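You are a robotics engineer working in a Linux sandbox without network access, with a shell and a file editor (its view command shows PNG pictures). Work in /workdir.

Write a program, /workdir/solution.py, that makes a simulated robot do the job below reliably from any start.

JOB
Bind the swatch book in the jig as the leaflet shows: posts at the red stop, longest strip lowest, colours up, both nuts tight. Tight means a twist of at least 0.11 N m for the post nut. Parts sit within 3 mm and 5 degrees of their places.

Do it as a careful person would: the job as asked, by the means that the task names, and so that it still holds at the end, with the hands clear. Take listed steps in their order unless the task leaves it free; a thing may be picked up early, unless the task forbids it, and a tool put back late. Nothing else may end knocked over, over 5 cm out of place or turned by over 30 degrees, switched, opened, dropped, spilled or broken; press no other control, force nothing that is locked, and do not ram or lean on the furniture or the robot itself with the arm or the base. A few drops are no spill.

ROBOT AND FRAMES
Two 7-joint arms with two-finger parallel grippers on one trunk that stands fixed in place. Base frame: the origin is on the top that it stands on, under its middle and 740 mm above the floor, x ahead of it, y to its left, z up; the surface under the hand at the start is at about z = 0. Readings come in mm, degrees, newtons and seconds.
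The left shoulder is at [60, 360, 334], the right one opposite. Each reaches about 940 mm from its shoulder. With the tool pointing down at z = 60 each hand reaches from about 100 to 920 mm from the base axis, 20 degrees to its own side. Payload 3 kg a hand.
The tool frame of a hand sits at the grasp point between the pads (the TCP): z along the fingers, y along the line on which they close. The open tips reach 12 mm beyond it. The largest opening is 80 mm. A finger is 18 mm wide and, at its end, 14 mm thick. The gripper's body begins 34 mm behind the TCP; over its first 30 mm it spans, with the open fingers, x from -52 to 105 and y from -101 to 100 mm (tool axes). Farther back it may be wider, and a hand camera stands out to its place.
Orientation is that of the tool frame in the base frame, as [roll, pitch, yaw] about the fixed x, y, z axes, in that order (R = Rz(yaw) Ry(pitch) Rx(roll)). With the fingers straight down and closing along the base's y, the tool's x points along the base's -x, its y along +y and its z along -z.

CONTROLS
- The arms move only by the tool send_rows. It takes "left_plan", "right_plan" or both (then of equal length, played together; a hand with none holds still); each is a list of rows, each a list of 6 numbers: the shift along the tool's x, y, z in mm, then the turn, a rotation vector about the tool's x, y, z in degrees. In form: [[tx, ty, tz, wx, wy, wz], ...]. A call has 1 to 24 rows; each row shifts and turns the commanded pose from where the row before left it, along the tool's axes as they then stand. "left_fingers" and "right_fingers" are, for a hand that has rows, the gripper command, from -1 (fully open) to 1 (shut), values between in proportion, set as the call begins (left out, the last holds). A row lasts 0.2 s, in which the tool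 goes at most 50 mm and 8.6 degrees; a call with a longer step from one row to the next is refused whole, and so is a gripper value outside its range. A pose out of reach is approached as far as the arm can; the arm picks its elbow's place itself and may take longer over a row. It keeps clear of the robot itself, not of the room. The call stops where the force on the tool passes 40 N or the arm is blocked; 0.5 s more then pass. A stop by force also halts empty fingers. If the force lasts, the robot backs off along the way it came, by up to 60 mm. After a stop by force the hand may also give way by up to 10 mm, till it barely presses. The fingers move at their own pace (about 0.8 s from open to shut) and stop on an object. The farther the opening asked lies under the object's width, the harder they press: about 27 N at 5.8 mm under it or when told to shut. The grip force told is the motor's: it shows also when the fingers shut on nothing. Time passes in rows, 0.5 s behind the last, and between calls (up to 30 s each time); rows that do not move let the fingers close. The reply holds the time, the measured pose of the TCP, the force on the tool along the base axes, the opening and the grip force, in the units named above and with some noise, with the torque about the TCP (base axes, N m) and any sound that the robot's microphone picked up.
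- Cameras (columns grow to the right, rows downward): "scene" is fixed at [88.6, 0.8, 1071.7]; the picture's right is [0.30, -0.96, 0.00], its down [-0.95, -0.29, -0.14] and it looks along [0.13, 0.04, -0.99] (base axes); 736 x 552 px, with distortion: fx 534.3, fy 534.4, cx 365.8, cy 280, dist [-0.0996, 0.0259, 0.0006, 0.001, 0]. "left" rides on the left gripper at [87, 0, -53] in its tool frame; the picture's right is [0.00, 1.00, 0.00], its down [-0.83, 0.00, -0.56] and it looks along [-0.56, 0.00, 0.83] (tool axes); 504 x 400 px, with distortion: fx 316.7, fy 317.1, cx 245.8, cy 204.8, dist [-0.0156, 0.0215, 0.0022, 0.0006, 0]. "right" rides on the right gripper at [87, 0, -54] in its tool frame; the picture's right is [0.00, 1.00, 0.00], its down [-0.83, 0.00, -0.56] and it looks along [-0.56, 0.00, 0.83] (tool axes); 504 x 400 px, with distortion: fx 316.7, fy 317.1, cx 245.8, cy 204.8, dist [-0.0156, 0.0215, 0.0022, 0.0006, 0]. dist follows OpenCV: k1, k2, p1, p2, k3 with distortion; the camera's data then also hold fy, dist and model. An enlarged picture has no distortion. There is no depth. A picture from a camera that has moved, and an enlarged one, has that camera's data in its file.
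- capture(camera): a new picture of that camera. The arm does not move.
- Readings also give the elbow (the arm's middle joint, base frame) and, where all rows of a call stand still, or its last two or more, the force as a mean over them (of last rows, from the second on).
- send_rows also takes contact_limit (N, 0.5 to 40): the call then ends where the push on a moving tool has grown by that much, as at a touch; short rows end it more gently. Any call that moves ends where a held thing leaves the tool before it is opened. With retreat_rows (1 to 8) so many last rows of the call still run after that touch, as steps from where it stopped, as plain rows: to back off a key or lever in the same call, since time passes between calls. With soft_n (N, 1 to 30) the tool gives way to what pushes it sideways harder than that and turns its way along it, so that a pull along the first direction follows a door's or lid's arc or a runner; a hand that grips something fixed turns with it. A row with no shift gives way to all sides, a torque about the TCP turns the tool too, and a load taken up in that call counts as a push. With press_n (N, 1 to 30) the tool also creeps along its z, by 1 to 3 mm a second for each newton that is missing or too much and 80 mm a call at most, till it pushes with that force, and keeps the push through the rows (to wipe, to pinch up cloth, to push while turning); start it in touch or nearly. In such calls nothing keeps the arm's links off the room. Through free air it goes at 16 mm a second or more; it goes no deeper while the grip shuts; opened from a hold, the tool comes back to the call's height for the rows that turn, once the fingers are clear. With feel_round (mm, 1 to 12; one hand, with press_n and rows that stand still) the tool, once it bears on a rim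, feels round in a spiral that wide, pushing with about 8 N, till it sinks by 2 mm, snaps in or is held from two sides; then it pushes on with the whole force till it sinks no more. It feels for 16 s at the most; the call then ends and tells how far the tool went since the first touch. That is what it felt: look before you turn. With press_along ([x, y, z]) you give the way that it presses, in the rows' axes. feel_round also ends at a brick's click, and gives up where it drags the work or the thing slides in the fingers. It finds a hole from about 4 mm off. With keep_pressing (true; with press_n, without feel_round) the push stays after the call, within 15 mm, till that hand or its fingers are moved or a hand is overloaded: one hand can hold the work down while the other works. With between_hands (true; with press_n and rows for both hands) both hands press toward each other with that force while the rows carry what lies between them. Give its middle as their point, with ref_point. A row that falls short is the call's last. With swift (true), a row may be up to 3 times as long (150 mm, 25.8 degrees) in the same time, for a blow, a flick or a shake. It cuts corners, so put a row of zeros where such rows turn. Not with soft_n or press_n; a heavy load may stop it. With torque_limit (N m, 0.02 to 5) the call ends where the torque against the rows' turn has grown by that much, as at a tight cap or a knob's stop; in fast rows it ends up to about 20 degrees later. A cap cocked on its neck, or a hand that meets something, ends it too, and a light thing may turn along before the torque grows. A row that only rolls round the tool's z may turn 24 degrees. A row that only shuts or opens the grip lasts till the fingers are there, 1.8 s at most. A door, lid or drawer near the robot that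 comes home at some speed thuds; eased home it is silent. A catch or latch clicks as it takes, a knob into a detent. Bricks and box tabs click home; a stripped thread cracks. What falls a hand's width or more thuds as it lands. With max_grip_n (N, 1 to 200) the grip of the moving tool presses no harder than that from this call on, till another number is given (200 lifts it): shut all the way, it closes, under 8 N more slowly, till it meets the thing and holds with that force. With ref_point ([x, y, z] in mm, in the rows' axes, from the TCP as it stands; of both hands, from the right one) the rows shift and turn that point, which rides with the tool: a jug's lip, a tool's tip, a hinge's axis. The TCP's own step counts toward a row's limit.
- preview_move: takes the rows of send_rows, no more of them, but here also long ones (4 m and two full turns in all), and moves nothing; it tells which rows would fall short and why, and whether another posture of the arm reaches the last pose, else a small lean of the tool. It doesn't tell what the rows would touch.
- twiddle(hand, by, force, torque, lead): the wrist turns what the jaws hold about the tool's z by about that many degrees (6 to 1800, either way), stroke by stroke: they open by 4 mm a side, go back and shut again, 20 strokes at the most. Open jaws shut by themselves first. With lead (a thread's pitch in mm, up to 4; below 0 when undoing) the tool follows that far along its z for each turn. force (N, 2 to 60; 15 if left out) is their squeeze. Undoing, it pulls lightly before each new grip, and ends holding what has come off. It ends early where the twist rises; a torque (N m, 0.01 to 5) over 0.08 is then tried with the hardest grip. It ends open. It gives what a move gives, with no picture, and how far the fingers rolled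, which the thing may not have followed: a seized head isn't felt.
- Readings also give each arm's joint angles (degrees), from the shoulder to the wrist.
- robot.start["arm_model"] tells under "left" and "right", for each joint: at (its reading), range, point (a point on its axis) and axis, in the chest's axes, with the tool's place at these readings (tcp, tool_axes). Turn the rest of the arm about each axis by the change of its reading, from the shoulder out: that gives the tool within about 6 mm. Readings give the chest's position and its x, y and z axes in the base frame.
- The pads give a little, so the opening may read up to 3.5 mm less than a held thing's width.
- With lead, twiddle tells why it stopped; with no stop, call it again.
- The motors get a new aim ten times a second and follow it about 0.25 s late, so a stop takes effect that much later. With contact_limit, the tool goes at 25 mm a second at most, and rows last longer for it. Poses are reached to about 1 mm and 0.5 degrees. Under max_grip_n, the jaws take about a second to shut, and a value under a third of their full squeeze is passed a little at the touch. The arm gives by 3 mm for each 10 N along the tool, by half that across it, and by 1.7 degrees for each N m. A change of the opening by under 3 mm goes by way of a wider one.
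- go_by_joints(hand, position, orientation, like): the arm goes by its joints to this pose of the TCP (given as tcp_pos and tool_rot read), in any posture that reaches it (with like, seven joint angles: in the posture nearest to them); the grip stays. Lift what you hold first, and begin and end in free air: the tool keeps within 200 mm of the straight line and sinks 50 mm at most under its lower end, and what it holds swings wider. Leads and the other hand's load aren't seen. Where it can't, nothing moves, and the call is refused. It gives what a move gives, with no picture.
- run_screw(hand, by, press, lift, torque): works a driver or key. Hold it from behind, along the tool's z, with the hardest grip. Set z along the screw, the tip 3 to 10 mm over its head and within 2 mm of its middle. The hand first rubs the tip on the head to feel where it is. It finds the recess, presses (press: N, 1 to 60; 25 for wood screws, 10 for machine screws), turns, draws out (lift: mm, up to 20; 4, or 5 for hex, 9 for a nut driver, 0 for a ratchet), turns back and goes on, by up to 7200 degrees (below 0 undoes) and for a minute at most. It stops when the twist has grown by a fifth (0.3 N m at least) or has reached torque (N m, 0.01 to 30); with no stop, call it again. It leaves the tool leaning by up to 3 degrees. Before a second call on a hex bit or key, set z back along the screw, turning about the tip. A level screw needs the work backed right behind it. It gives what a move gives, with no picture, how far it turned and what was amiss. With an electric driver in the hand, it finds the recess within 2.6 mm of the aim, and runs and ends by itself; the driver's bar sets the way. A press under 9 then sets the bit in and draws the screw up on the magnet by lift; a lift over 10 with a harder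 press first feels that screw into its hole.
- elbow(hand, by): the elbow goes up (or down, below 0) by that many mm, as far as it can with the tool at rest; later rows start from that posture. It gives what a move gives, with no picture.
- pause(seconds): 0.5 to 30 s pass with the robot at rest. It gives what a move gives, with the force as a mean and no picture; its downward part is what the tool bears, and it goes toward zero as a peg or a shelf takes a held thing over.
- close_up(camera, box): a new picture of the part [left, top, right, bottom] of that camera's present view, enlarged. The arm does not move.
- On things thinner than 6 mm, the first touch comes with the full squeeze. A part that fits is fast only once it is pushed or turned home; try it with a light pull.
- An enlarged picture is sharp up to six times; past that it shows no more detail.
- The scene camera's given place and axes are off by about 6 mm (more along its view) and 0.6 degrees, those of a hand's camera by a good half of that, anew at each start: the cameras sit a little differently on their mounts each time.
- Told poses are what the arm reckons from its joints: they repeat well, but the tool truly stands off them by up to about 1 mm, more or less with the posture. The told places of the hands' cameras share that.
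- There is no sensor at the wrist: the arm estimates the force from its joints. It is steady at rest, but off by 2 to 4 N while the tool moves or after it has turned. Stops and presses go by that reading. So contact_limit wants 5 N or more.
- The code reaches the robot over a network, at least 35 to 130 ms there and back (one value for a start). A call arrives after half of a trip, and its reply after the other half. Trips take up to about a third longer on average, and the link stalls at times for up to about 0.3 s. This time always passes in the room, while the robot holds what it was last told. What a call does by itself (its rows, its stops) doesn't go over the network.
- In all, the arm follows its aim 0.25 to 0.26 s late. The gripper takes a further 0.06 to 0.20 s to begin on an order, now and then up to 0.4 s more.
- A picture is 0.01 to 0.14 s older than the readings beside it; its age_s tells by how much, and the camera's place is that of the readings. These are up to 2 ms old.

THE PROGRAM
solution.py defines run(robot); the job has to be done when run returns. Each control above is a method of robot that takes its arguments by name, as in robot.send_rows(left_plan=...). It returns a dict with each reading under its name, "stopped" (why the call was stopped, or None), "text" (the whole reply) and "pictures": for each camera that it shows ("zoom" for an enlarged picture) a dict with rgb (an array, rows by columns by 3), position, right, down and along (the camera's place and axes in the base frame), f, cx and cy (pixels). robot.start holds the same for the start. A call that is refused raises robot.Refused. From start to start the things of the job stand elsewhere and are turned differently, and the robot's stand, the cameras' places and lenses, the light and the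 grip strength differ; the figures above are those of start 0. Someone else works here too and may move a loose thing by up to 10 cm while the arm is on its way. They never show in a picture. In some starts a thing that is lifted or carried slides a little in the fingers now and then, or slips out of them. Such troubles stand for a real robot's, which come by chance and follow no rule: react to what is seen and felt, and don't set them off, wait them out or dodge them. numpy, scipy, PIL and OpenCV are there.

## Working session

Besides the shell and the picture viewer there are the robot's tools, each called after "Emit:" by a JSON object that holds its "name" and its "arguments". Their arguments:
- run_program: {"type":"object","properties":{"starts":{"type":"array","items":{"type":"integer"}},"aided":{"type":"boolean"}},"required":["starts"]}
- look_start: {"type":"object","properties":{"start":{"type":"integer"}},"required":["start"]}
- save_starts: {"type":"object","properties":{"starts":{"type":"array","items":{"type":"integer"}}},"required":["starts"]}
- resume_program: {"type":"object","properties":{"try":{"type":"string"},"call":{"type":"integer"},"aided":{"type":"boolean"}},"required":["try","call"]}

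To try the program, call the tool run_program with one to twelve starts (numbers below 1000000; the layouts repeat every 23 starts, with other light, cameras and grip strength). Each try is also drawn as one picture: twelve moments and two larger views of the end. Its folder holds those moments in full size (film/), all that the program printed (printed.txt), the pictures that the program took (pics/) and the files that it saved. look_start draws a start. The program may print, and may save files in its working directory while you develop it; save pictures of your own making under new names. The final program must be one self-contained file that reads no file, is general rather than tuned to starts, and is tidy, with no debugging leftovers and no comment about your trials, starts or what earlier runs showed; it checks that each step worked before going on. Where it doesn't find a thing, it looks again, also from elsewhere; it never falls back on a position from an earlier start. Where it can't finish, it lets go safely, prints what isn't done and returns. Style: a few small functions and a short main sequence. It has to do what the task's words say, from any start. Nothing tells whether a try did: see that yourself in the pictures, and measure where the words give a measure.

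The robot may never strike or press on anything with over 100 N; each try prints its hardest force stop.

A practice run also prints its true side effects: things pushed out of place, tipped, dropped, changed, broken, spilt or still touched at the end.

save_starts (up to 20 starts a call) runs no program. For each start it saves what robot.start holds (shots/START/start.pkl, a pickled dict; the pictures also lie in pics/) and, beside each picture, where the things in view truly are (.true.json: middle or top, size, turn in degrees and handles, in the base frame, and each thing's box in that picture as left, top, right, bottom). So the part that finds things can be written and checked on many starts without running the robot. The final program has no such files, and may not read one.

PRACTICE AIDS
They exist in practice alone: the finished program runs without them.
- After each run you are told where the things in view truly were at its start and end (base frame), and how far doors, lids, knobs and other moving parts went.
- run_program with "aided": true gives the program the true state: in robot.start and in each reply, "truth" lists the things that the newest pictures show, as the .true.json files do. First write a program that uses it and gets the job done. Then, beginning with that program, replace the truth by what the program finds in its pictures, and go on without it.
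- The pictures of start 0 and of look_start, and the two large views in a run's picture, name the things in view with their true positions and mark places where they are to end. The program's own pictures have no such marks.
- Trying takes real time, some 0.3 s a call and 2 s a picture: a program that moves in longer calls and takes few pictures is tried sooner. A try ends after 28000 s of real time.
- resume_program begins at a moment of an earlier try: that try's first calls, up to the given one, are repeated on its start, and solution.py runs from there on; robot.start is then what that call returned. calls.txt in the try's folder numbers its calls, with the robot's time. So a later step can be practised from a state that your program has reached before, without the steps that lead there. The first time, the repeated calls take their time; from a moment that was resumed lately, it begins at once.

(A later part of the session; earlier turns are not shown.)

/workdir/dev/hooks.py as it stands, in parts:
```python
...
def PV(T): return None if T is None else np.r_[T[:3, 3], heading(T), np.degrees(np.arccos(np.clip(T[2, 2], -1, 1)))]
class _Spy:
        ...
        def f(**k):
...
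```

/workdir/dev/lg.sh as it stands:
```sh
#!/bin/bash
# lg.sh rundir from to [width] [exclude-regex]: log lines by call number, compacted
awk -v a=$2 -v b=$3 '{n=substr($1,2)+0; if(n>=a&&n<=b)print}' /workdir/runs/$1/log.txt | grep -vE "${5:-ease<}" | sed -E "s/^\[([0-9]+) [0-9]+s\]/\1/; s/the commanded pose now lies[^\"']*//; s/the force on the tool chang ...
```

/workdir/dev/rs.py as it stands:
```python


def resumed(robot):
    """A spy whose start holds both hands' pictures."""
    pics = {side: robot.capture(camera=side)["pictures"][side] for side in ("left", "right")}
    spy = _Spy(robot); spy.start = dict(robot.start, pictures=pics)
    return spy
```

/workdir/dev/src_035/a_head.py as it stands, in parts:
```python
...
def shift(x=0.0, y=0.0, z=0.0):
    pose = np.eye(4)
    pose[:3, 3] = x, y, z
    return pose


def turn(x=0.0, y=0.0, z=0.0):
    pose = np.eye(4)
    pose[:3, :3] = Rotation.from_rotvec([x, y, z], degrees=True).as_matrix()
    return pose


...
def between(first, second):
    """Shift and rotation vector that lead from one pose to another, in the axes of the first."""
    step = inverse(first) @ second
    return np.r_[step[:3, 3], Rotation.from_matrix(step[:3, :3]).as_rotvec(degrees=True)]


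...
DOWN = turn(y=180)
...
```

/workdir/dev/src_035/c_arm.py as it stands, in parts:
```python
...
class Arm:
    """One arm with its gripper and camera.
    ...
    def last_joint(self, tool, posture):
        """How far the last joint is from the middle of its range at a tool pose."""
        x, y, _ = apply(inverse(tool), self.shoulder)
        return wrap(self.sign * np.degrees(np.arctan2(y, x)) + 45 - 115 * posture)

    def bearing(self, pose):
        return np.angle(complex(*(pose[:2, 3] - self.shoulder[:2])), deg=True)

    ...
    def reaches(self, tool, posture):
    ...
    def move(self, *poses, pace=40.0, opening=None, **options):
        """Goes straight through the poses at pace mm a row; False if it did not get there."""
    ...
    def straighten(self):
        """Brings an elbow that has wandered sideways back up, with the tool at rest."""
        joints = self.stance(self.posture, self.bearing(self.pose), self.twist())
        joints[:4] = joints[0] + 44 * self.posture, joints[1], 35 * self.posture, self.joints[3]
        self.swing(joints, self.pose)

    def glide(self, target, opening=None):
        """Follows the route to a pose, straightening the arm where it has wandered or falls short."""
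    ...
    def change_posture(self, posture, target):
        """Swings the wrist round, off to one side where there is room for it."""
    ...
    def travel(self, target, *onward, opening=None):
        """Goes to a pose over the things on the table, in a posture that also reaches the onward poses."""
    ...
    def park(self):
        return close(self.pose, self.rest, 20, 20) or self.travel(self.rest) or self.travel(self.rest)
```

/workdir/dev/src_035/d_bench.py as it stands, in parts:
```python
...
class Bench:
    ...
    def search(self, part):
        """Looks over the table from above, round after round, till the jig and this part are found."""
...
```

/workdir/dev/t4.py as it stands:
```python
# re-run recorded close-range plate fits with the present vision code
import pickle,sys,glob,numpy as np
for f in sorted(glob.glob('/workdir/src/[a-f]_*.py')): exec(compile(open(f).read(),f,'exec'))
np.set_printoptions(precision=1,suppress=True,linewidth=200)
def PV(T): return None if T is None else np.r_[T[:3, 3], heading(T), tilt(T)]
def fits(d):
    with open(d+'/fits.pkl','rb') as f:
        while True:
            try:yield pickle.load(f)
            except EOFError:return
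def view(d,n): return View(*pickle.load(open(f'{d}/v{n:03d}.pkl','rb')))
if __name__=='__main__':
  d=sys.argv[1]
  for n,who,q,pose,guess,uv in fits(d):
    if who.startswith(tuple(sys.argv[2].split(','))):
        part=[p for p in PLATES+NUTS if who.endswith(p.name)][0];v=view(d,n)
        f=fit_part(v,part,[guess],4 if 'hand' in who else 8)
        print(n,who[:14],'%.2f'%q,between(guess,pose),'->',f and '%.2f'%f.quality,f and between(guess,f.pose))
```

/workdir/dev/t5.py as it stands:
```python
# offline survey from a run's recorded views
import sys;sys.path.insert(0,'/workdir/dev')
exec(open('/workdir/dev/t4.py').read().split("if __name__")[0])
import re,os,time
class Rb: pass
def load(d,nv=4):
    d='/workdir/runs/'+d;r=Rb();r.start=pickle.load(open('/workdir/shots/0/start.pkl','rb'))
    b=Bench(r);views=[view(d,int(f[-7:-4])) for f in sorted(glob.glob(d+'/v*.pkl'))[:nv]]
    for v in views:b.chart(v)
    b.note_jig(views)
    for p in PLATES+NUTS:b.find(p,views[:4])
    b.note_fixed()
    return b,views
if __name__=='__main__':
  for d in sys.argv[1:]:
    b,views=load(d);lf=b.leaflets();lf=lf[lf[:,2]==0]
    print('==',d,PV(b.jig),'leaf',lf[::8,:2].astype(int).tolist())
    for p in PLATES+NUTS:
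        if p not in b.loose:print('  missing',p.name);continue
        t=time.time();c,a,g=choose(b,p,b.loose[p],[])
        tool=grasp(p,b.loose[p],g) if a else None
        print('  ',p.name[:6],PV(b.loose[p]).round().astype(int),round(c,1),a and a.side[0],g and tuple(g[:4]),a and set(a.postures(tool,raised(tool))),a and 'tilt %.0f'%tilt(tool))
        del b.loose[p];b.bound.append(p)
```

View /workdir/runs/035_start32/film.png

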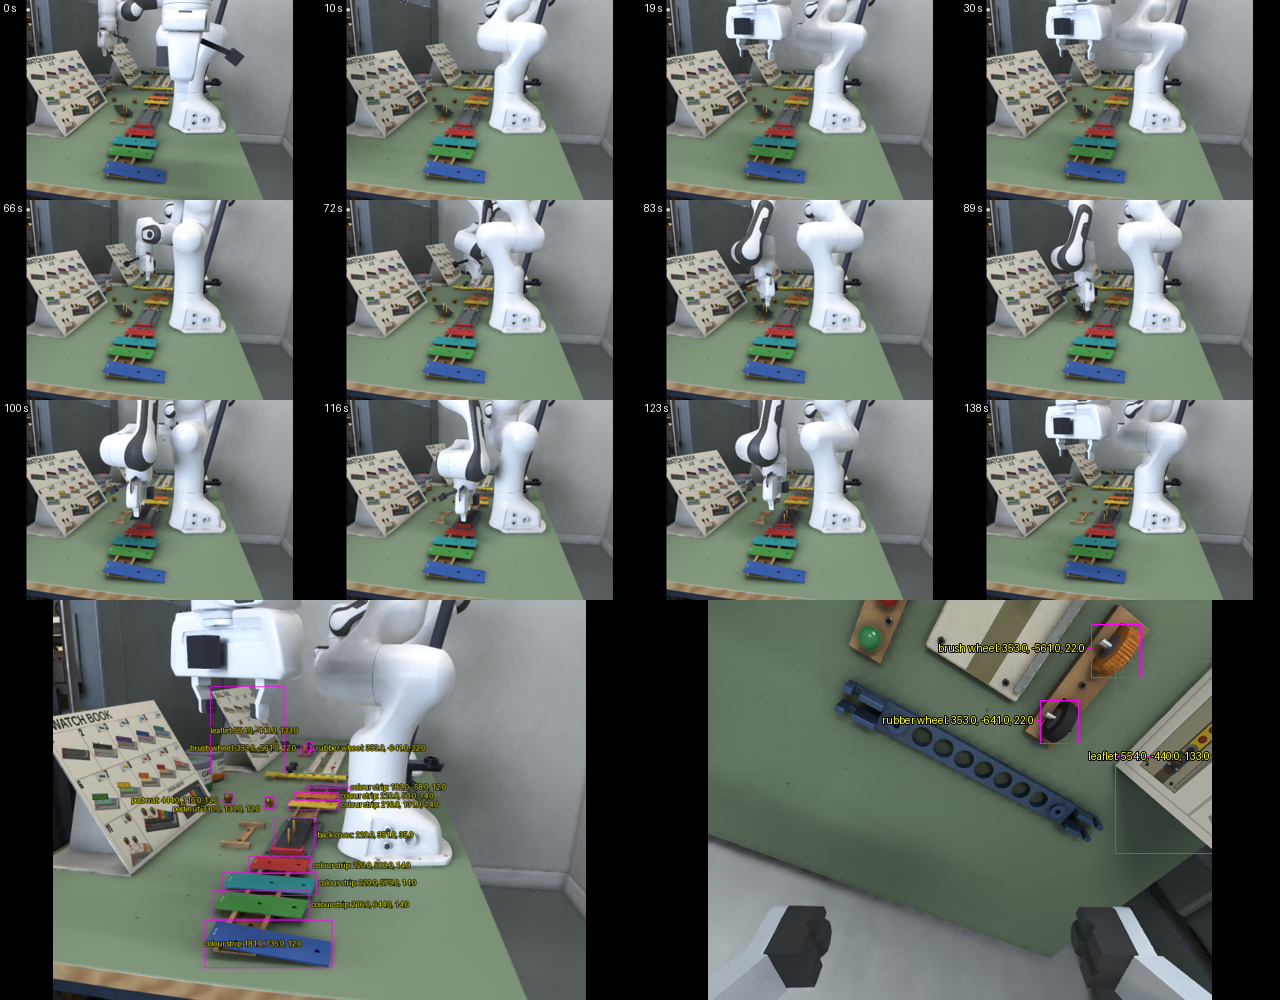

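```bash
cd /workdir; dev/lg.sh 035_start32 0 100 170 "ease<|FIT" | tail -40; tail -5 runs/035_start32/calls.txt; python dev/t5.py 035_start32; cat dev/mkd.sh dev/mk.sh
```

```text
13 glide<travel r [241.3 -672.9 300.6] [-179.9 0.3 120.1] w 80.1 q [-14 -43 -43 153 -31 64 25] 
14 glide<travel l [276.5 349.1 140.3] [-179.9 -27.1 -179.8] w 80.1 q [-47 -32 58 169 30 63 -22] 
15 >> choose back cover -> (5.4 left0 (42.0 90 0 -10 58 -5))
16 glide<change_posture l [284.8 90.8 134.3] [180.0 0.0 26.9] w 80.1 q [8 -12 48 164 22 26 -118] 
17 glide<change_posture l [285.4 91.3 134.2] [180.0 -0.1 26.9] w 80.1 q [7 -12 48 164 22 26 -118] 
18 swing<straighten l [285.6 91.1 134.0] [180.0 -0.2 27.0] w 80.1 q [28 -10 24 165 9 24 -109] 
19 swing<straighten l [285.6 91.1 134.2] [180.0 -0.2 27.0] w 80.1 q [46 -9 4 165 1 24 -104] 
20 swing<change_posture l [268.4 27.0 122.1] [161.4 -4.4 29.6] w 80.1 q [68 2 -23 159 -76 -2 -30] 
21 swing<change_posture l [222.2 168.9 126.0] [179.8 0.0 28.5] w 80.1 q [125 15 -86 154 -148 -28 39] 
22 glide<travel l [330.5 299.6 89.9] [-175.4 -1.9 29.1] w 80.1 q [69 24 -63 148 -142 -27 2] 
23 >> choose back cover -> (4.0 left-1 (42.0 90 0 -10 58 -5))
24 pick<fetch l [330.8 297.0 67.1] [-174.6 -2.8 29.6] w 70.0 q [64 26 -57 148 -138 -24 0] 
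30 pick<fetch l [330.3 300.6 39.2] [-174.6 -2.1 29.0] w 70.0 q [53 28 -47 148 -132 -20 -8] {cl8} 
31 fingers<pick l [330.3 300.4 39.2] [-174.6 -2.1 29.0] w 57.0 q [53 28 -47 148 -132 -20 -8] 
32 pick<fetch l [329.9 300.7 69.3] [-174.6 -2.1 29.0] w 57.0 q [64 26 -57 148 -138 -24 -1] 
33 >> pick left-1 back cover -> [0.59 46. 21.78 89.59 179.68]
34 glide<travel l [206.3 464.8 87.4] [-179.8 0.1 -0.1] w 57.0 q [24 4 -66 164 -165 -14 -57] ["SHORT: row 11 (row 11: the arm would meet the robot's body; short by 25.0 mm
35 lift<glide l [227.2 479.2 88.8] [-179.8 0.1 -0.6] w 57.0 q [17 8 -61 161 -157 -17 -66] 
36 swing<straighten l [227.3 479.1 88.6] [-179.8 0.1 -0.6] w 57.0 q [8 6 -50 160 -163 -16 -58] 
37 glide<travel l [206.5 464.5 87.5] [-179.8 0.1 -0.6] w 57.0 q [26 4 -67 164 -165 -14 -57] ["SHORT: row 5 (row 5: the arm would meet the robot's body; short by 25.0 mm a
38 lift<glide l [226.7 479.6 89.5] [-179.8 0.1 -0.6] w 57.0 q [18 8 -62 161 -157 -17 -66] 
39 swing<straighten l [226.5 479.5 89.7] [-179.8 0.1 -0.6] w 57.0 q [12 7 -54 160 -161 -17 -60] 
40 glide<travel l [205.9 464.9 87.4] [-179.9 0.3 -0.5] w 57.0 q [24 4 -66 164 -165 -14 -57] ["SHORT: row 5 (row 5: the arm would meet the robot's body; short by 24.0 mm a
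41 glide<travel l [259.5 403.4 89.6] [-179.9 0.3 -0.5] w 57.0 q [42 8 -62 161 -157 -17 -43] 
42 >> look_at_book left-1 back cover -> [0.21 45.87 22.12 89.62 179.9 ]
47 lay_in_jig<deliver l [220.3 396.1 42.0] [-179.9 0.4 -0.5] w 57.0 q [-24 10 -8 169 -139 -2 -73] {cl8} ["stopped in row 3 (left hand): LIMIT; "] STOP
48 lay_in_jig<deliver l [220.2 396.0 41.8] [-179.9 0.5 -0.5] w 57.0 q [-24 10 -8 169 -139 -2 -73] {'press_n': 6} 
49 lay_in_jig<deliver l [219.5 396.4 41.5] [-179.9 0.2 -0.4] w 57.0 q [-27 10 -5 169 -141 -1 -72] {'press_n': 6} 
50 lay_in_jig<deliver l [220.0 396.1 41.6] [-179.9 0.0 -0.4] w 57.0 q [-28 10 -4 169 -141 -1 -71] {'press_n': 6} 
50 >> lay_in_jig left-1 back cover -> True
51 fingers<let_go l [219.9 396.3 40.4] [-179.9 0.0 -0.3] w 66.0 q [-29 10 -3 169 -142 -1 -70] 
52 lift<let_go l [260.0 405.2 90.7] [180.0 -0.1 -0.3] w 66.0 q [42 7 -63 161 -157 -17 -44] 
53 lift<deliver l [260.0 405.3 90.4] [180.0 0.0 -0.3] w 79.9 q [42 7 -63 161 -157 -17 -44] 
54 >> bind back cover -> None
54 ===== purple strip
55 glide<change_posture l [219.4 553.3 126.7] [-180.0 0.2 128.9] w 79.9 q [28 23 -92 157 -134 -33 24] 
56 swing<change_posture l [326.7 630.0 98.9] [165.0 -5.5 129.8] w 79.9 q [-12 7 -45 161 -68 -4 -39] 
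57 swing<change_posture l [286.0 629.7 134.2] [179.8 -0.1 126.9] w 79.9 q [-50 -9 0 165 0 24 -103] 
58 glide<travel l [239.8 672.4 300.0] [-179.8 -0.3 -119.8] w 79.9 q [-73 -32 13 154 8 58 -6] 
58 cpu 26.616828173000002
54 122.7 s close_up
55 128.4 s send_rows
56 130.8 s go_by_joints
57 133.2 s go_by_joints
58 137.7 s send_rows
== 035_start32 [219.7 349.    0.   90.    0. ] leaf [[467, -680], [460, -600], [460, -520], [460, -440], [460, -360], [460, -280], [587, -170], [567, -90], [547, 10], [537, 100], [467, 180], [467, 260], [467, 340], [467, 420], [467, 500], [467, 580]]
   back c [354 260  14 119   5] 5.9 l (np.float64(42.0), 90, 0, -10) {-1} tilt 5
   purple [ 182  -60   13 -168   14] 65.4 l (np.float64(66.5), 0, 0, 7) {0} tilt 14
   blue s [ 180  735   13 -177    7] 63.5 l (np.float64(69.0), 180, 0, 7) {0} tilt 7
   teal s [219 573  11 180   1] 68.4 l (np.float64(63.5), 180, 0, 7) {-1} tilt 1
   green  [215 643  10 177   2] 67.9 l (np.float64(66.0), 180, 0, 3) {0, -1} tilt 2
   yellow [214 128  11 178   1] 65.1 r (np.float64(60.5), 180, 0, 7) {0} tilt 1
   orange [218  46  11 179   1] 64.5 l (np.float64(55.0), 180, 0, 7) {0, 1} tilt 1
   red st [219 498  11 180   1] 77.1 l (np.float64(49.5), 0, 0, 3) {1, -1} tilt 1
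   front  [  87  238   10 -173    4] inf None None None None
   first  [331 128   0   0   0] 5.9 l (11.7, 0, 0, -5) {0, 1} tilt 0
   second [445 115   0   0   0] 16.0 l (11.7, 0, 0, -5) {0} tilt 0
#!/bin/sh
cd /workdir; dev/mk.sh src/[a-f]_*.py dev/hooks.py "$@"; python -m pyflakes solution.py 2>/dev/null | head
#!/bin/sh
cd /workdir; cat "$@" > solution.py; python -c "import ast;ast.parse(open('solution.py').read())"
```

```bash
cd /workdir; cat > dev/x7.py <<'E'

import re
def run(robot):
    robot=resumed(robot)
    L,R=Arm(robot,'left'),Arm(robot,'right')
    def T(x,y,z,yaw,lean,roll): return shift(x,y,z)@turn(y=roll)@turn(x=-lean)@turn(z=yaw)@DOWN
    def pv(A,tag,f):
        a=between(A.pose,f(290));c=between(f(290),f(190))
        tx=robot._r.preview_move(**{A.side+'_plan':[a.tolist()]+[(c/20).tolist()]*20})['text']
        m=re.search(r'rows? (\d+)',tx)
        print(tag,'xmin',290-5*(int(m.group(1))-2) if m else 190,re.sub(r'(\d+, )+','',tx)[:170].replace('\n',' '))
    for post in (0,-1,1):
        if post!=L.posture:
            if L.posture: L.change_posture(0,shift(270,520,90))
            L.change_posture(post,shift(270,520,90))
        for yaw in (90,-90):
            t=T(290,560,100,yaw,0,0) if post else T(330,600,100,yaw,0,0)
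            print('POST',L.posture,yaw,L.reaches(t,post),L.last_joint(T(220,420,60,yaw,0,0),post),'cam toward',t[:3,0])
            if not L.reaches(t,post): continue
            L.glide(t)
            if post: L.straighten()
            print(L.joints)
            for lean,roll,z in product((0,20,35),(0,10),(64,30)):
                pv(L,(lean,roll,z),lambda x:T(x,420,z,yaw,lean,roll))
    L.park()
    for yaw in (90,-90):
        R.travel(T(330,200,120,yaw,0,0));print('R',yaw,R.joints)
        for y,lean,roll in ((420,0,0),(420,0,10),(400,0,10),(400,0,20),(345,-20,0),(345,-20,10),(345,-35,0),(345,-35,10),(300,-20,0),(360,-35,10)):
            pv(R,(y,lean,roll),lambda x:T(x,y,50,yaw,lean,roll))
E
dev/mkd.sh dev/rs.py dev/x7.py
```

```text
(no output)
```

Emit:
{"name": "resume_program", "arguments": {"try": "035_start32", "call": 57}}

```text
start 32: the program ran to its end; ended at 214 s after 95 calls; force stops 0; side effects: none; picture: runs/036_start32/film.png
truly, at the start (base frame, mm): back cover middle [353.0, 261.0, 28.0], turned -60.0 degrees; colour strip middle [182.0, -58.0, 12.0], turned 11.0 degrees; colour strip middle [181.0, 735.0, 12.0], turned 3.0 degrees; colour strip middle [220.0, 575.0, 14.0], turned 0.0 degrees; colour strip middle [216.0, 644.0, 14.0], turned -2.0 degrees; colour strip middle [216.0, 131.0, 14.0], turned -2.0 degrees; colour strip middle [220.0, 50.0, 14.0], turned 0.0 degrees; colour strip middle [220.0, 500.0, 14.0], turned 0.0 degrees; post nut middle [330.0, 130.0, 12.0], turned 137.0 degrees; post nut middle [444.0, 116.0, 12.0], turned 131.0 degrees; green ink can middle [585.0, 20.0, 46.0], turned -87.0 degrees; orange ink can middle [595.0, -115.0, 46.0], turned -80.0 degrees; leaflet middle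 [562.0, 361.0, 133.0], turned -90.0 degrees; keeper bar middle [285.0, -160.0, 15.0], turned 0.0 degrees; thumb nut middle [350.0, -240.0, 13.0], turned 180.0 degrees
truly, at the end (base frame, mm): back cover middle [220.0, 351.0, 35.0], turned -90.0 degrees; colour strip middle [182.0, -58.0, 12.0], turned 11.0 degrees; colour strip middle [181.0, 735.0, 12.0], turned 3.0 degrees; colour strip middle [220.0, 575.0, 14.0], turned 0.0 degrees; colour strip middle [216.0, 644.0, 14.0], turned -2.0 degrees; colour strip middle [216.0, 131.0, 14.0], turned -2.0 degrees; colour strip middle [220.0, 50.0, 14.0], turned 0.0 degrees; colour strip middle [220.0, 500.0, 14.0], turned 0.0 degrees; post nut middle [330.0, 130.0, 12.0], turned 137.0 degrees; post nut middle [444.0, 116.0, 12.0], turned 131.0 degrees; leaflet middle [562.0, 361.0, 133.0], turned -90.0 degrees; green ink can middle [585.0, 20.0, 46.0], turned -87.0 degrees; keeper bar middle [285.0, -160.0, 15.0], turned 0.0 degrees; orange ink can middle [595.0, -115.0, 46.0], turned -80.0 degrees
osture reaches the last pose from here)
(345, -35, 10) xmin 250 right hand would fall short: row 21 (row 10: the arm would meet the robot's body; short by 6.0 mm and 0.0 degrees; no clear posture reaches the last pose from here)
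(300, -20, 0) xmin 245 right hand would fall short: row 21 (row 11: the arm would meet the robot's body; short by 4.0 mm and 0.0 degrees; no clear posture reaches the last pose from here)
(360, -35, 10) xmin 255 right hand would fall short: row 21 (row 9: the arm would meet the robot's body; short by 4.0 mm and 0.0 degrees; no clear posture reaches the last pose from here)
R -90 [  35.6   33.3   30.2  110.6  -24.6   42.2 -190.1]
(420, 0, 0) xmin 295 right hand would fall short: row 21 (row 1: the arm would meet the other arm; short by 23.0 mm and 0.0 degrees; no clear posture reaches the last pose from here)
(420, 0, 10) xmin 295 right hand would fall short: row 21 (row 1: the arm is stretched; short by 24.0 mm and 1.0 degrees; no clear posture reaches the last pose from here)
(400, 0, 10) xmin 290 right hand would fall short: row 21 (row 2: the arm would meet the other arm; short by 4.0 mm and 0.0 degrees; no clear posture reaches the last pose from here)
(400, 0, 20) xmin 295 right hand would fall short: row 21 (row 1: the arm is stretched; short by 16.0 mm and 2.0 degrees; no clear posture reaches the last pose from here)
(345, -20, 0) xmin 260 right hand would fall short: row 21 (row 8: the arm would meet the robot's body; short by 7.0 mm and 0.0 degrees; no clear posture reaches the last pose from here)
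(345, -20, 10) xmin 250 right hand would fall short: row 21 (row 10: the arm would meet the robot's body; short by 7.0 mm and 0.0 degrees; no clear posture reaches the last pose from here)
(345, -35, 0) xmin 260 right hand would fall short: row 21 (row 8: the arm would meet the robot's body; short by 5.0 mm and 0.0 degrees; no clear posture reaches the last pose from here)
(345, -35, 10) xmin 250 right hand would fall short: row 21 (row 10: the arm would meet the robot's body; short by 5.0 mm and 0.0 degrees; no clear posture reaches the last pose from here)
(300, -20, 0) xmin 245 right hand would fall short: row 21 (row 11: the arm would meet the robot's body; short by 6.0 mm and 0.0 degrees; no clear posture reaches the last pose from here)
(360, -35, 10) xmin 255 right hand would fall short: row 21 (row 9: the arm would meet the robot's body; short by 3.0 mm and 0.0 degrees; no clear posture reaches the last pose from here)
```

```bash
cd /workdir; sed -E 's/(left|right) hand would fall short: //; s/reaches the last pose from here//' runs/036_start32/printed.txt | cut -c1-150 | head -75
```

```text
POST 0 90 True 114.5067704652813 cam toward [-0. -1. -0.]
[-53.9  -0.1  12.3 162.8   0.5  17.6  48.2]
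(0, 0, 64) xmin 295 row 21 (row 1: joint 4 at its end (1 is at the shoulder); short by 6.0 mm and 0.0 degrees; no clear posture )
(0, 0, 30) xmin 250 row 21 (row 10: the arm would meet the robot's body; short by 4.0 mm and 0.0 degrees; no clear posture )
(0, 10, 64) xmin 265 row 21 (row 7: joint 4 at its end (1 is at the shoulder); short by 6.0 mm and 0.0 degrees; no clear posture )
(0, 10, 30) xmin 245 row 21 (row 11: joint 4 at its end (1 is at the shoulder); short by 4.0 mm and 0.0 degrees; no clear posture )
(20, 0, 64) xmin 270 row 21 (row 6: joint 4 at its end (1 is at the shoulder); short by 4.0 mm and 0.0 degrees; no clear posture )
(20, 0, 30) xmin 240 row 21 (row 12: joint 4 at its end (1 is at the shoulder); short by 7.0 mm and 0.0 degrees; no clear posture )
(20, 10, 64) xmin 235 row 21 (row 13: joint 4 at its end (1 is at the shoulder); short by 5.0 mm and 0.0 degrees; no clear posture ; 
(20, 10, 30) xmin 225 row 21 (row 15: the arm would meet the robot's body; short by 4.0 mm and 0.0 degrees; no clear posture ; it doe
(35, 0, 64) xmin 220 row 21 (row 16: the arm would meet the robot's body; short by 5.0 mm and 0.0 degrees; no clear posture ; it doe
(35, 0, 30) xmin 220 row 21 (row 16: the arm would meet the robot's body; short by 5.0 mm and 0.0 degrees; no clear posture ; it doe
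(35, 10, 64) xmin 210 row 21 (row 18: the arm would meet the robot's body; short by 6.0 mm and 0.0 degrees; no clear posture ; it doe
(35, 10, 30) xmin 210 row 21 (row 18: the arm would meet the robot's body; short by 6.0 mm and 0.0 degrees; no clear posture ; it doe
POST 0 -90 True -65.4932295347187 cam toward [-0.  1. -0.]
[ -49.    -0.1    7.4  163.    -0.2   17.1 -131.5]
(0, 0, 64) xmin 295 row 21 (row 1: joint 4 at its end (1 is at the shoulder); short by 8.0 mm and 0.0 degrees; no clear posture )
(0, 0, 30) xmin 245 row 21 (row 11: the arm would meet the robot's body; short by 7.0 mm and 0.0 degrees; no clear posture )
(0, 10, 64) xmin 265 row 21 (row 7: joint 4 at its end (1 is at the shoulder); short by 7.0 mm and 0.0 degrees; no clear posture )
(0, 10, 30) xmin 245 row 21 (row 11: joint 4 at its end (1 is at the shoulder); short by 4.0 mm and 0.0 degrees; no clear posture )
(20, 0, 64) xmin 270 row 21 (row 6: joint 4 at its end (1 is at the shoulder); short by 4.0 mm and 0.0 degrees; no clear posture )
(20, 0, 30) xmin 240 row 21 (row 12: joint 4 at its end (1 is at the shoulder); short by 7.0 mm and 0.0 degrees; no clear posture )
(20, 10, 64) xmin 235 row 21 (row 13: joint 4 at its end (1 is at the shoulder); short by 6.0 mm and 0.0 degrees; no clear posture ; 
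(20, 10, 30) xmin 225 row 21 (row 15: the arm would meet the robot's body; short by 4.0 mm and 0.0 degrees; no clear posture ; it doe
(35, 0, 64) xmin 220 row 21 (row 16: the arm would meet the robot's body; short by 5.0 mm and 0.0 degrees; no clear posture ; it doe
(35, 0, 30) xmin 220 row 21 (row 16: the arm would meet the robot's body; short by 5.0 mm and 0.0 degrees; no clear posture ; it doe
(35, 10, 64) xmin 210 row 21 (row 18: the arm would meet the robot's body; short by 6.0 mm and 0.0 degrees; no clear posture ; it doe
(35, 10, 30) xmin 210 row 21 (row 18: the arm would meet the robot's body; short by 6.0 mm and 0.0 degrees; no clear posture ; it doe
POST -1 90 False -130.4932295347187 cam toward [-0. -1. -0.]
POST -1 -90 True 49.506770465281306 cam toward [-0.  1. -0.]
[  -3.8   18.1  -44.6  142.9 -151.5  -27.    17.3]
(0, 0, 64) xmin 245 row 21 (row 11: the arm would meet the robot's body; short by 6.0 mm and 0.0 degrees; no clear posture )
(0, 0, 30) xmin 245 row 21 (row 11: the arm would meet the robot's body; short by 6.0 mm and 0.0 degrees; no clear posture )
(0, 10, 64) xmin 235 row 21 (row 13: the arm would meet the robot's body; short by 6.0 mm and 0.0 degrees; no clear posture )
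(0, 10, 30) xmin 235 row 21 (row 13: the arm would meet the robot's body; short by 6.0 mm and 0.0 degrees; no clear posture )
(20, 0, 64) xmin 230 row 21 (row 14: the arm would meet the robot's body; short by 8.0 mm and 0.0 degrees; no clear posture )
(20, 0, 30) xmin 230 row 21 (row 14: the arm would meet the robot's body; short by 8.0 mm and 0.0 degrees; no clear posture )
(20, 10, 64) xmin 220 row 21 (row 16: the arm would meet the robot's body; short by 7.0 mm and 0.0 degrees; no clear posture ; it doe
(20, 10, 30) xmin 220 row 21 (row 16: the arm would meet the robot's body; short by 7.0 mm and 0.0 degrees; no clear posture ; it doe
(35, 0, 64) xmin 220 row 21 (row 16: the arm would meet the robot's body; short by 4.0 mm and 0.0 degrees; no clear posture ; it doe
(35, 0, 30) xmin 220 row 21 (row 16: the arm would meet the robot's body; short by 4.0 mm and 0.0 degrees; no clear posture ; it doe
(35, 10, 64) xmin 295 row 21 (row 1: joint 6 at its end (1 is at the shoulder); short by 75.0 mm and 19.0 degrees; no clear posture ;
(35, 10, 30) xmin 295 row 21 (row 1: joint 6 at its end (1 is at the shoulder); short by 50.0 mm and 12.0 degrees; no clear posture ;
POST 1 90 True -0.4932295347186937 cam toward [-0. -1. -0.]
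[ -76.2   17.4   42.3  142.8  153.2  -26.3 -100.8]
(0, 0, 64) xmin 250 row 21 (row 10: the arm would meet the robot's body; short by 4.0 mm and 0.0 degrees; no clear posture )
(0, 0, 30) xmin 250 row 21 (row 10: the arm would meet the robot's body; short by 4.0 mm and 0.0 degrees; no clear posture )
(0, 10, 64) xmin 240 row 21 (row 12: the arm would meet the robot's body; short by 4.0 mm and 0.0 degrees; no clear posture )
(0, 10, 30) xmin 240 row 21 (row 12: the arm would meet the robot's body; short by 4.0 mm and 0.0 degrees; no clear posture )
(20, 0, 64) xmin 235 row 21 (row 13: the arm would meet the robot's body; short by 6.0 mm and 0.0 degrees; no clear posture )
(20, 0, 30) xmin 235 row 21 (row 13: the arm would meet the robot's body; short by 6.0 mm and 0.0 degrees; no clear posture )
(20, 10, 64) xmin 225 row 21 (row 15: the arm would meet the robot's body; short by 6.0 mm and 0.0 degrees; no clear posture ; it doe
(20, 10, 30) xmin 225 row 21 (row 15: the arm would meet the robot's body; short by 6.0 mm and 0.0 degrees; no clear posture ; it doe
(35, 0, 64) xmin 220 row 21 (row 16: the arm would meet the robot's body; short by 7.0 mm and 0.0 degrees; no clear posture ; it doe
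(35, 0, 30) xmin 220 row 21 (row 16: the arm would meet the robot's body; short by 7.0 mm and 0.0 degrees; no clear posture ; it doe
(35, 10, 64) xmin 295 row 21 (row 1: joint 6 at its end (1 is at the shoulder); short by 68.0 mm and 19.0 degrees; no clear posture ;
(35, 10, 30) xmin 295 row 21 (row 1: joint 6 at its end (1 is at the shoulder); short by 51.0 mm and 12.0 degrees; no clear posture ;
POST 1 -90 False 179.5067704652813 cam toward [-0.  1. -0.]
R 90 [ 65.7  29.2  -1.5 111.1   1.4  39.7 -26.4]
(420, 0, 0) xmin 295 row 21 (row 1: the arm would meet the other arm; short by 23.0 mm and 0.0 degrees; no clear posture )
(420, 0, 10) xmin 295 row 21 (row 1: the arm is stretched; short by 23.0 mm and 1.0 degrees; no clear posture )
(400, 0, 10) xmin 270 row 21 (row 6: the arm would meet the other arm; short by 4.0 mm and 0.0 degrees; no clear posture )
(400, 0, 20) xmin 295 row 21 (row 1: the arm is stretched; short by 15.0 mm and 1.0 degrees; no clear posture )
(345, -20, 0) xmin 260 row 21 (row 8: the arm would meet the robot's body; short by 7.0 mm and 0.0 degrees; no clear posture )
(345, -20, 10) xmin 250 row 21 (row 10: the arm would meet the robot's body; short by 7.0 mm and 0.0 degrees; no clear posture )
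(345, -35, 0) xmin 260 row 21 (row 8: the arm would meet the robot's body; short by 4.0 mm and 0.0 degrees; no clear posture )
(345, -35, 10) xmin 250 row 21 (row 10: the arm would meet the robot's body; short by 6.0 mm and 0.0 degrees; no clear posture )
(300, -20, 0) xmin 245 row 21 (row 11: the arm would meet the robot's body; short by 4.0 mm and 0.0 degrees; no clear posture )
(360, -35, 10) xmin 255 row 21 (row 9: the arm would meet the robot's body; short by 4.0 mm and 0.0 degrees; no clear posture )
R -90 [  35.6   33.3   30.2  110.6  -24.6   42.2 -190.1]
(420, 0, 0) xmin 295 row 21 (row 1: the arm would meet the other arm; short by 23.0 mm and 0.0 degrees; no clear posture )
(420, 0, 10) xmin 295 row 21 (row 1: the arm is stretched; short by 24.0 mm and 1.0 degrees; no clear posture )
(400, 0, 10) xmin 290 row 21 (row 2: the arm would meet the other arm; short by 4.0 mm and 0.0 degrees; no clear posture )
(400, 0, 20) xmin 295 row 21 (row 1: the arm is stretched; short by 16.0 mm and 2.0 degrees; no clear posture )
(345, -20, 0) xmin 260 row 21 (row 8: the arm would meet the robot's body; short by 7.0 mm and 0.0 degrees; no clear posture )
```

```bash
cd /workdir; cat > dev/x8.py <<'E'

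import re
def run(robot):
    robot=resumed(robot)
    L,R=Arm(robot,'left'),Arm(robot,'right')
    def T(x,y,z,yaw,lean): return shift(x,y,z)@turn(z=yaw)@DOWN@turn(y=lean)
    def pv(A,tag,a,b,n=20):
        tx=robot._r.preview_move(**{A.side+'_plan':[between(A.pose,a).tolist()]+[(between(a,b)/n).tolist()]*n})['text']
        print(tag,re.sub(r'(\d+, )+|(left|right) hand would fall short: |reaches the last pose from here','',tx)[:130].replace('\n',' '))
    L.change_posture(-1,shift(270,520,90))
    for y in (422,370):
        b=L.bearing(shift(220,y))
        L.glide(T(270,y,90,180+b,0));L.straighten();print(L.joints)
        print(L.move(T(220,y,60,180+b,0)),PV(L.pose),L.joints)
        for yaw in (-30,0,30):
            for lean in (0,-3,-10):
                pv(L,('up',y,yaw,lean),T(220,y,56,180+b+yaw,lean),T(220,y,96,180+b+yaw,lean))
        for s in (-1,1):pv(L,('yaw',y,s),T(220,y,62,180+b,0),T(220,y,62,180+b+s*100,0))
        for z in (66,72,78,84):print(z,L.move(T(220,y,z,180+b,0)),PV(L.pose),L.joints)
        L.move(T(270,y,90,180+b,0))
    for post in (-1,):
        L.glide(T(110,130,90,90,0));L.straighten();print(L.joints)
        L.move(T(87,170,40,90,0));print(L.joints)
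        for lean in (0,-15,-30):pv(L,('press',lean),T(87,180,25,100,lean),T(87,280,25,100,lean))
E
dev/mkd.sh dev/rs.py dev/x8.py
```

```text
(no output)
```

Emit:
{"name": "resume_program", "arguments": {"try": "035_start32", "call": 57}}

```text
start 32: the program ran to its end; ended at 170 s after 49 calls; force stops 1, the hardest at 99 N; side effects: none; picture: runs/037_start32/film.png
truly, at the start (base frame, mm): back cover middle [353.0, 261.0, 28.0], turned -60.0 degrees; colour strip middle [182.0, -58.0, 12.0], turned 11.0 degrees; colour strip middle [181.0, 735.0, 12.0], turned 3.0 degrees; colour strip middle [220.0, 575.0, 14.0], turned 0.0 degrees; colour strip middle [216.0, 644.0, 14.0], turned -2.0 degrees; colour strip middle [216.0, 131.0, 14.0], turned -2.0 degrees; colour strip middle [220.0, 50.0, 14.0], turned 0.0 degrees; colour strip middle [220.0, 500.0, 14.0], turned 0.0 degrees; post nut middle [330.0, 130.0, 12.0], turned 137.0 degrees; post nut middle [444.0, 116.0, 12.0], turned 131.0 degrees; green ink can middle [585.0, 20.0, 46.0], turned -87.0 degrees; orange ink can middle [595.0, -115.0, 46.0], turned -80.0 degrees; leaflet middle [562.0, 361.0, 133.0], turned -90.0 degrees; keeper bar middle [285.0, -160.0, 15.0], turned 0.0 degrees; thumb nut middle [350.0, -240.0, 13.0], turned 180.0 degrees
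truly, at the end (base frame, mm): back cover middle [219.0, 350.0, 34.0], turned -90.0 degrees; colour strip middle [182.0, -58.0, 12.0], turned 11.0 degrees; colour strip middle [181.0, 735.0, 12.0], turned 3.0 degrees; colour strip middle [220.0, 575.0, 14.0], turned 0.0 degrees; colour strip middle [216.0, 644.0, 14.0], turned -2.0 degrees; colour strip middle [216.0, 131.0, 14.0], turned -2.0 degrees; colour strip middle [220.0, 50.0, 14.0], turned 0.0 degrees; colour strip middle [220.0, 500.0, 14.0], turned 0.0 degrees; post nut middle [330.0, 130.0, 12.0], turned 137.0 degrees; post nut middle [444.0, 116.0, 12.0], turned 131.0 degrees; rubber wheel middle [353.0, -641.0, 22.0], turned -90.0 degrees; brush wheel middle [353.0, -561.0, 22.0], turned -90.0 degrees; keeper bar middle [285.0, -160.0, 15.0], turned 0.0 degrees; leaflet middle [554.0, -440.0, 133.0], turned -90.0 degrees
ear posture ; it does with the tool tur
66 True [ 220.    422.     66.   -158.8   179.59] [   2.9    6.5  -37.1  166.8 -152.    -9.2  -40.5]
72 True [ 220.4   421.2    72.4  -158.8   179.86] [  13.4    5.5  -43.6  166.1 -158.9  -10.5  -29.6]
78 True [ 220.    422.6    78.   -158.8   179.86] [  18.9    4.4  -47.3  165.7 -164.3  -11.7  -22.5]
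84 True [ 220.1   421.8    83.2  -159.    179.55] [  31.1    3.7  -59.9  165.8 -164.   -13.1  -23.4]
[  42.5    6.9  -51.9  159.6 -161.2  -16.8  -23.8]
False [ 234.5   389.     64.   -171.93  175.28] [  40.5   10.8  -53.2  164.7 -156.4   -9.8  -27.4]
('up', 370, -30, 0) row 21 (row 13: the arm would meet the robot's body; short by 4.0 mm and 0.0 degrees; no clear posture ; it does with the tool tur
('up', 370, -30, -3) row 21 (row 15: the arm would meet the robot's body; short by 4.0 mm and 0.0 degrees; no clear posture ; it does with the tool tur
('up', 370, -30, -10) every row is in reach
('up', 370, 0, 0) every row is in reach
('up', 370, 0, -3) every row is in reach
('up', 370, 0, -10) every row is in reach
('up', 370, 30, 0) row 21 (row 12: the arm would meet the robot's body; short by 4.0 mm and 0.0 degrees; no clear posture ; it does with the tool tur
('up', 370, 30, -3) row 21 (row 18: the arm would meet the robot's body; short by 4.0 mm and 0.0 degrees; no clear posture ; it does with the tool tur
('up', 370, 30, -10) every row is in reach
('yaw', 370, -1) row 21 (row 10: the arm would meet the robot's body; short by 0.0 mm and 5.0 degrees; no clear posture )
('yaw', 370, 1) row 21 (row 11: the arm would meet the robot's body; short by 0.0 mm and 5.0 degrees; no clear posture )
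66 True [ 220.9  372.5   64.4 -175.1  179. ] [  30.4    6.4  -46.   168.4 -153.2   -8.   -37. ]
72 True [ 220.   370.9   72.8 -176.4  179.8] [  36.1    4.4  -50.5  168.1 -158.6   -9.8  -32. ]
78 True [ 219.8  370.    75.4 -176.4  179.8] [  39.9    3.8  -52.5  167.8 -161.9  -10.4  -26.8]
84 False [ 219.9   370.     75.3  -176.4   179.86] [  39.9    3.9  -52.4  167.8 -161.8  -10.4  -26.8]
[ 119.1   11.   -48.8  155.3 -155.2  -19.4  -42.8]
[  79.2   12.2  -14.2  165.1 -136.9   -4.1  -67.9]
('press', 0) row 21 (row 7: the arm would meet the robot's body; short by 3.0 mm and 0.0 degrees; no clear posture )
('press', -15) row 21 (row 10: the arm would meet the robot's body; short by 5.0 mm and 0.0 degrees; no clear posture )
('press', -30) row 21 (row 13: the arm would meet the robot's body; short by 4.0 mm and 0.0 degrees; no clear posture )
```

```bash
cd /workdir; cat runs/037_start32/printed.txt | cut -c1-160
```

```text
[  22.6    7.7  -45.4  157.9 -161.6  -17.5  -19.3]
True [ 219.6  422.1   59.9 -158.9  179.7] [  -1.4    7.5  -33.3  167.2 -149.1   -7.5  -44.1]
('up', 422, -30, 0) row 21 (row 17: the arm would meet the robot's body; short by 5.0 mm and 0.0 degrees; no clear posture ; it does with the tool tur
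('up', 422, -30, -3) row 21 (row 19: the arm would meet the robot's body; short by 4.0 mm and 0.0 degrees; no clear posture ; it does with the tool tur
('up', 422, -30, -10) every row is in reach
('up', 422, 0, 0) every row is in reach
('up', 422, 0, -3) every row is in reach
('up', 422, 0, -10) every row is in reach
('up', 422, 30, 0) row 21 (row 16: the arm would meet the robot's body; short by 4.0 mm and 0.0 degrees; no clear posture ; it does with the tool tur
('up', 422, 30, -3) every row is in reach
('up', 422, 30, -10) every row is in reach
('yaw', 422, -1) row 21 (row 11: the arm would meet the robot's body; short by 0.0 mm and 5.0 degrees; no clear posture ; it does with the tool tur
('yaw', 422, 1) row 21 (row 13: the arm would meet the robot's body; short by 0.0 mm and 5.0 degrees; no clear posture ; it does with the tool tur
66 True [ 220.    422.     66.   -158.8   179.59] [   2.9    6.5  -37.1  166.8 -152.    -9.2  -40.5]
72 True [ 220.4   421.2    72.4  -158.8   179.86] [  13.4    5.5  -43.6  166.1 -158.9  -10.5  -29.6]
78 True [ 220.    422.6    78.   -158.8   179.86] [  18.9    4.4  -47.3  165.7 -164.3  -11.7  -22.5]
84 True [ 220.1   421.8    83.2  -159.    179.55] [  31.1    3.7  -59.9  165.8 -164.   -13.1  -23.4]
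[  42.5    6.9  -51.9  159.6 -161.2  -16.8  -23.8]
False [ 234.5   389.     64.   -171.93  175.28] [  40.5   10.8  -53.2  164.7 -156.4   -9.8  -27.4]
('up', 370, -30, 0) row 21 (row 13: the arm would meet the robot's body; short by 4.0 mm and 0.0 degrees; no clear posture ; it does with the tool tur
('up', 370, -30, -3) row 21 (row 15: the arm would meet the robot's body; short by 4.0 mm and 0.0 degrees; no clear posture ; it does with the tool tur
('up', 370, -30, -10) every row is in reach
('up', 370, 0, 0) every row is in reach
('up', 370, 0, -3) every row is in reach
('up', 370, 0, -10) every row is in reach
('up', 370, 30, 0) row 21 (row 12: the arm would meet the robot's body; short by 4.0 mm and 0.0 degrees; no clear posture ; it does with the tool tur
('up', 370, 30, -3) row 21 (row 18: the arm would meet the robot's body; short by 4.0 mm and 0.0 degrees; no clear posture ; it does with the tool tur
('up', 370, 30, -10) every row is in reach
('yaw', 370, -1) row 21 (row 10: the arm would meet the robot's body; short by 0.0 mm and 5.0 degrees; no clear posture )
('yaw', 370, 1) row 21 (row 11: the arm would meet the robot's body; short by 0.0 mm and 5.0 degrees; no clear posture )
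66 True [ 220.9  372.5   64.4 -175.1  179. ] [  30.4    6.4  -46.   168.4 -153.2   -8.   -37. ]
72 True [ 220.   370.9   72.8 -176.4  179.8] [  36.1    4.4  -50.5  168.1 -158.6   -9.8  -32. ]
78 True [ 219.8  370.    75.4 -176.4  179.8] [  39.9    3.8  -52.5  167.8 -161.9  -10.4  -26.8]
84 False [ 219.9   370.     75.3  -176.4   179.86] [  39.9    3.9  -52.4  167.8 -161.8  -10.4  -26.8]
[ 119.1   11.   -48.8  155.3 -155.2  -19.4  -42.8]
[  79.2   12.2  -14.2  165.1 -136.9   -4.1  -67.9]
('press', 0) row 21 (row 7: the arm would meet the robot's body; short by 3.0 mm and 0.0 degrees; no clear posture )
('press', -15) row 21 (row 10: the arm would meet the robot's body; short by 5.0 mm and 0.0 degrees; no clear posture )
('press', -30) row 21 (row 13: the arm would meet the robot's body; short by 4.0 mm and 0.0 degrees; no clear posture )
```

```bash
cd /workdir; cat dev/kin.py | head -60; python -c "
import pickle;s=pickle.load(open('shots/0/start.pkl','rb'));print(s['arm_model']['left'])"
```

```text
import pickle,numpy as np,sys
exec(open('/workdir/src/a_head.py').read())
from scipy.optimize import least_squares
np.set_printoptions(precision=1,suppress=True,linewidth=200)
S=pickle.load(open('/workdir/shots/0/start.pkl','rb'))
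def model(side):
    m=S['arm_model'][side];c=np.array(S['chest position'])
    return dict(at=np.array(m['at']),rng=np.array(m['range']),p=np.array(m['point'])+c,a=np.array(m['axis']),tcp=np.array(m['tcp'])+c,R=np.array(m['tool_axes']).T)
M={s:model(s) for s in('left','right')}
def fk(side,q,full=False):
    m=M[side];T=np.eye(4);P=[];A=[]
    for i in range(7):
        P.append(apply(T,m['p'][i]));A.append(T[:3,:3]@m['a'][i])
        T=T@shift(*m['p'][i])@turn(*(m['a'][i]/np.linalg.norm(m['a'][i])*(q[i]-m['at'][i])))@shift(*-m['p'][i])
    E=shift(*m['tcp']);E[:3,:3]=Rotation.from_matrix(m['R']).as_matrix()
    return (T@E,np.array(P),np.array(A)) if full else T@E
def jac(side,q):
    T,P,A=fk(side,q,True)
    return T,P,np.r_[(np.radians(np.cross(A,T[:3,3]-P))@T[:3,:3]).T,(A@T[:3,:3]).T]
def solve(side,q,goal,n=30):
    q=np.array(q,float)
    for _ in range(n):
        T,P,J=jac(side,q);e=between(T,goal)
        if abs(e).max()<1e-3:break
        d=np.linalg.pinv(J)@e;q+=d*min(1,15/abs(d).max())
    return q
def manifold(side,q,goal,step=12,n=90):
    q=solve(side,q,goal,100);last=None;out=[]
    for k in range(n):
        T,P,J=jac(side,q);v=np.linalg.svd(J)[2][-1]
        if (last is None and v[4]<0) or (last is not None and v@last<0):v=-v
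        last=v;out.append((q.copy(),P));q=solve(side,q+step*v,goal)
    return out
def tool_at(x,y,z,yaw=0,lean=0): return shift(x,y,z)@turn(z=yaw)@DOWN@turn(y=lean)
if __name__=='__main__':
    m=M['left'];print(m['at'],m['rng'].T,m['p'],m['a'],sep='\n');print(M['right']['rng'].T,M['right']['a'])
    print(fk('left',[-35,-61,113,170,108,58,-25])[:3,3])
    for goal in [tool_at(270,316,70,90)]:
        for q,P in manifold('left',[12,0,0,170,0,20,100],goal,20,36):print(q,'elbow',P[3],'wrist',P[5])
{'at': [4.58, -13.34, 5.46, 141.03, 1.6, 52.32, 8.88], 'range': [[-164.0, 164.0], [-99.0, 99.0], [-164.0, 164.0], [6.0, 174.0], [-164.0, 164.0], [-33.0, 179.0], [-209.0, 119.0]], 'point': [[60.0, 360.0, 0.0], [60.0, 360.0, 0.0], [-12.7, 365.8, 307.5], [66.4, 351.6, 326.5], [415.9, 294.4, 156.7], [415.9, 294.4, 156.7], [502.7, 280.8, 49.6]], 'axis': [[0.0, 0.0, -1.0], [0.0799, 0.9968, 0.0], [0.2299, -0.0184, -0.973], [0.1718, 0.9849, 0.0219], [-0.7813, 0.1226, 0.612], [0.155, 0.9879, -0.0001], [0.001, 0.0, 1.0]], 'slides': [False, False, False, False, False, False, False], 'tcp': [502.6, 280.8, -50.4], 'tool_axes': [[-1.0, 0.0007, 0.0011], [0.0007, 1.0, 0.0], [-0.001, 0.0, -1.0]]}
```

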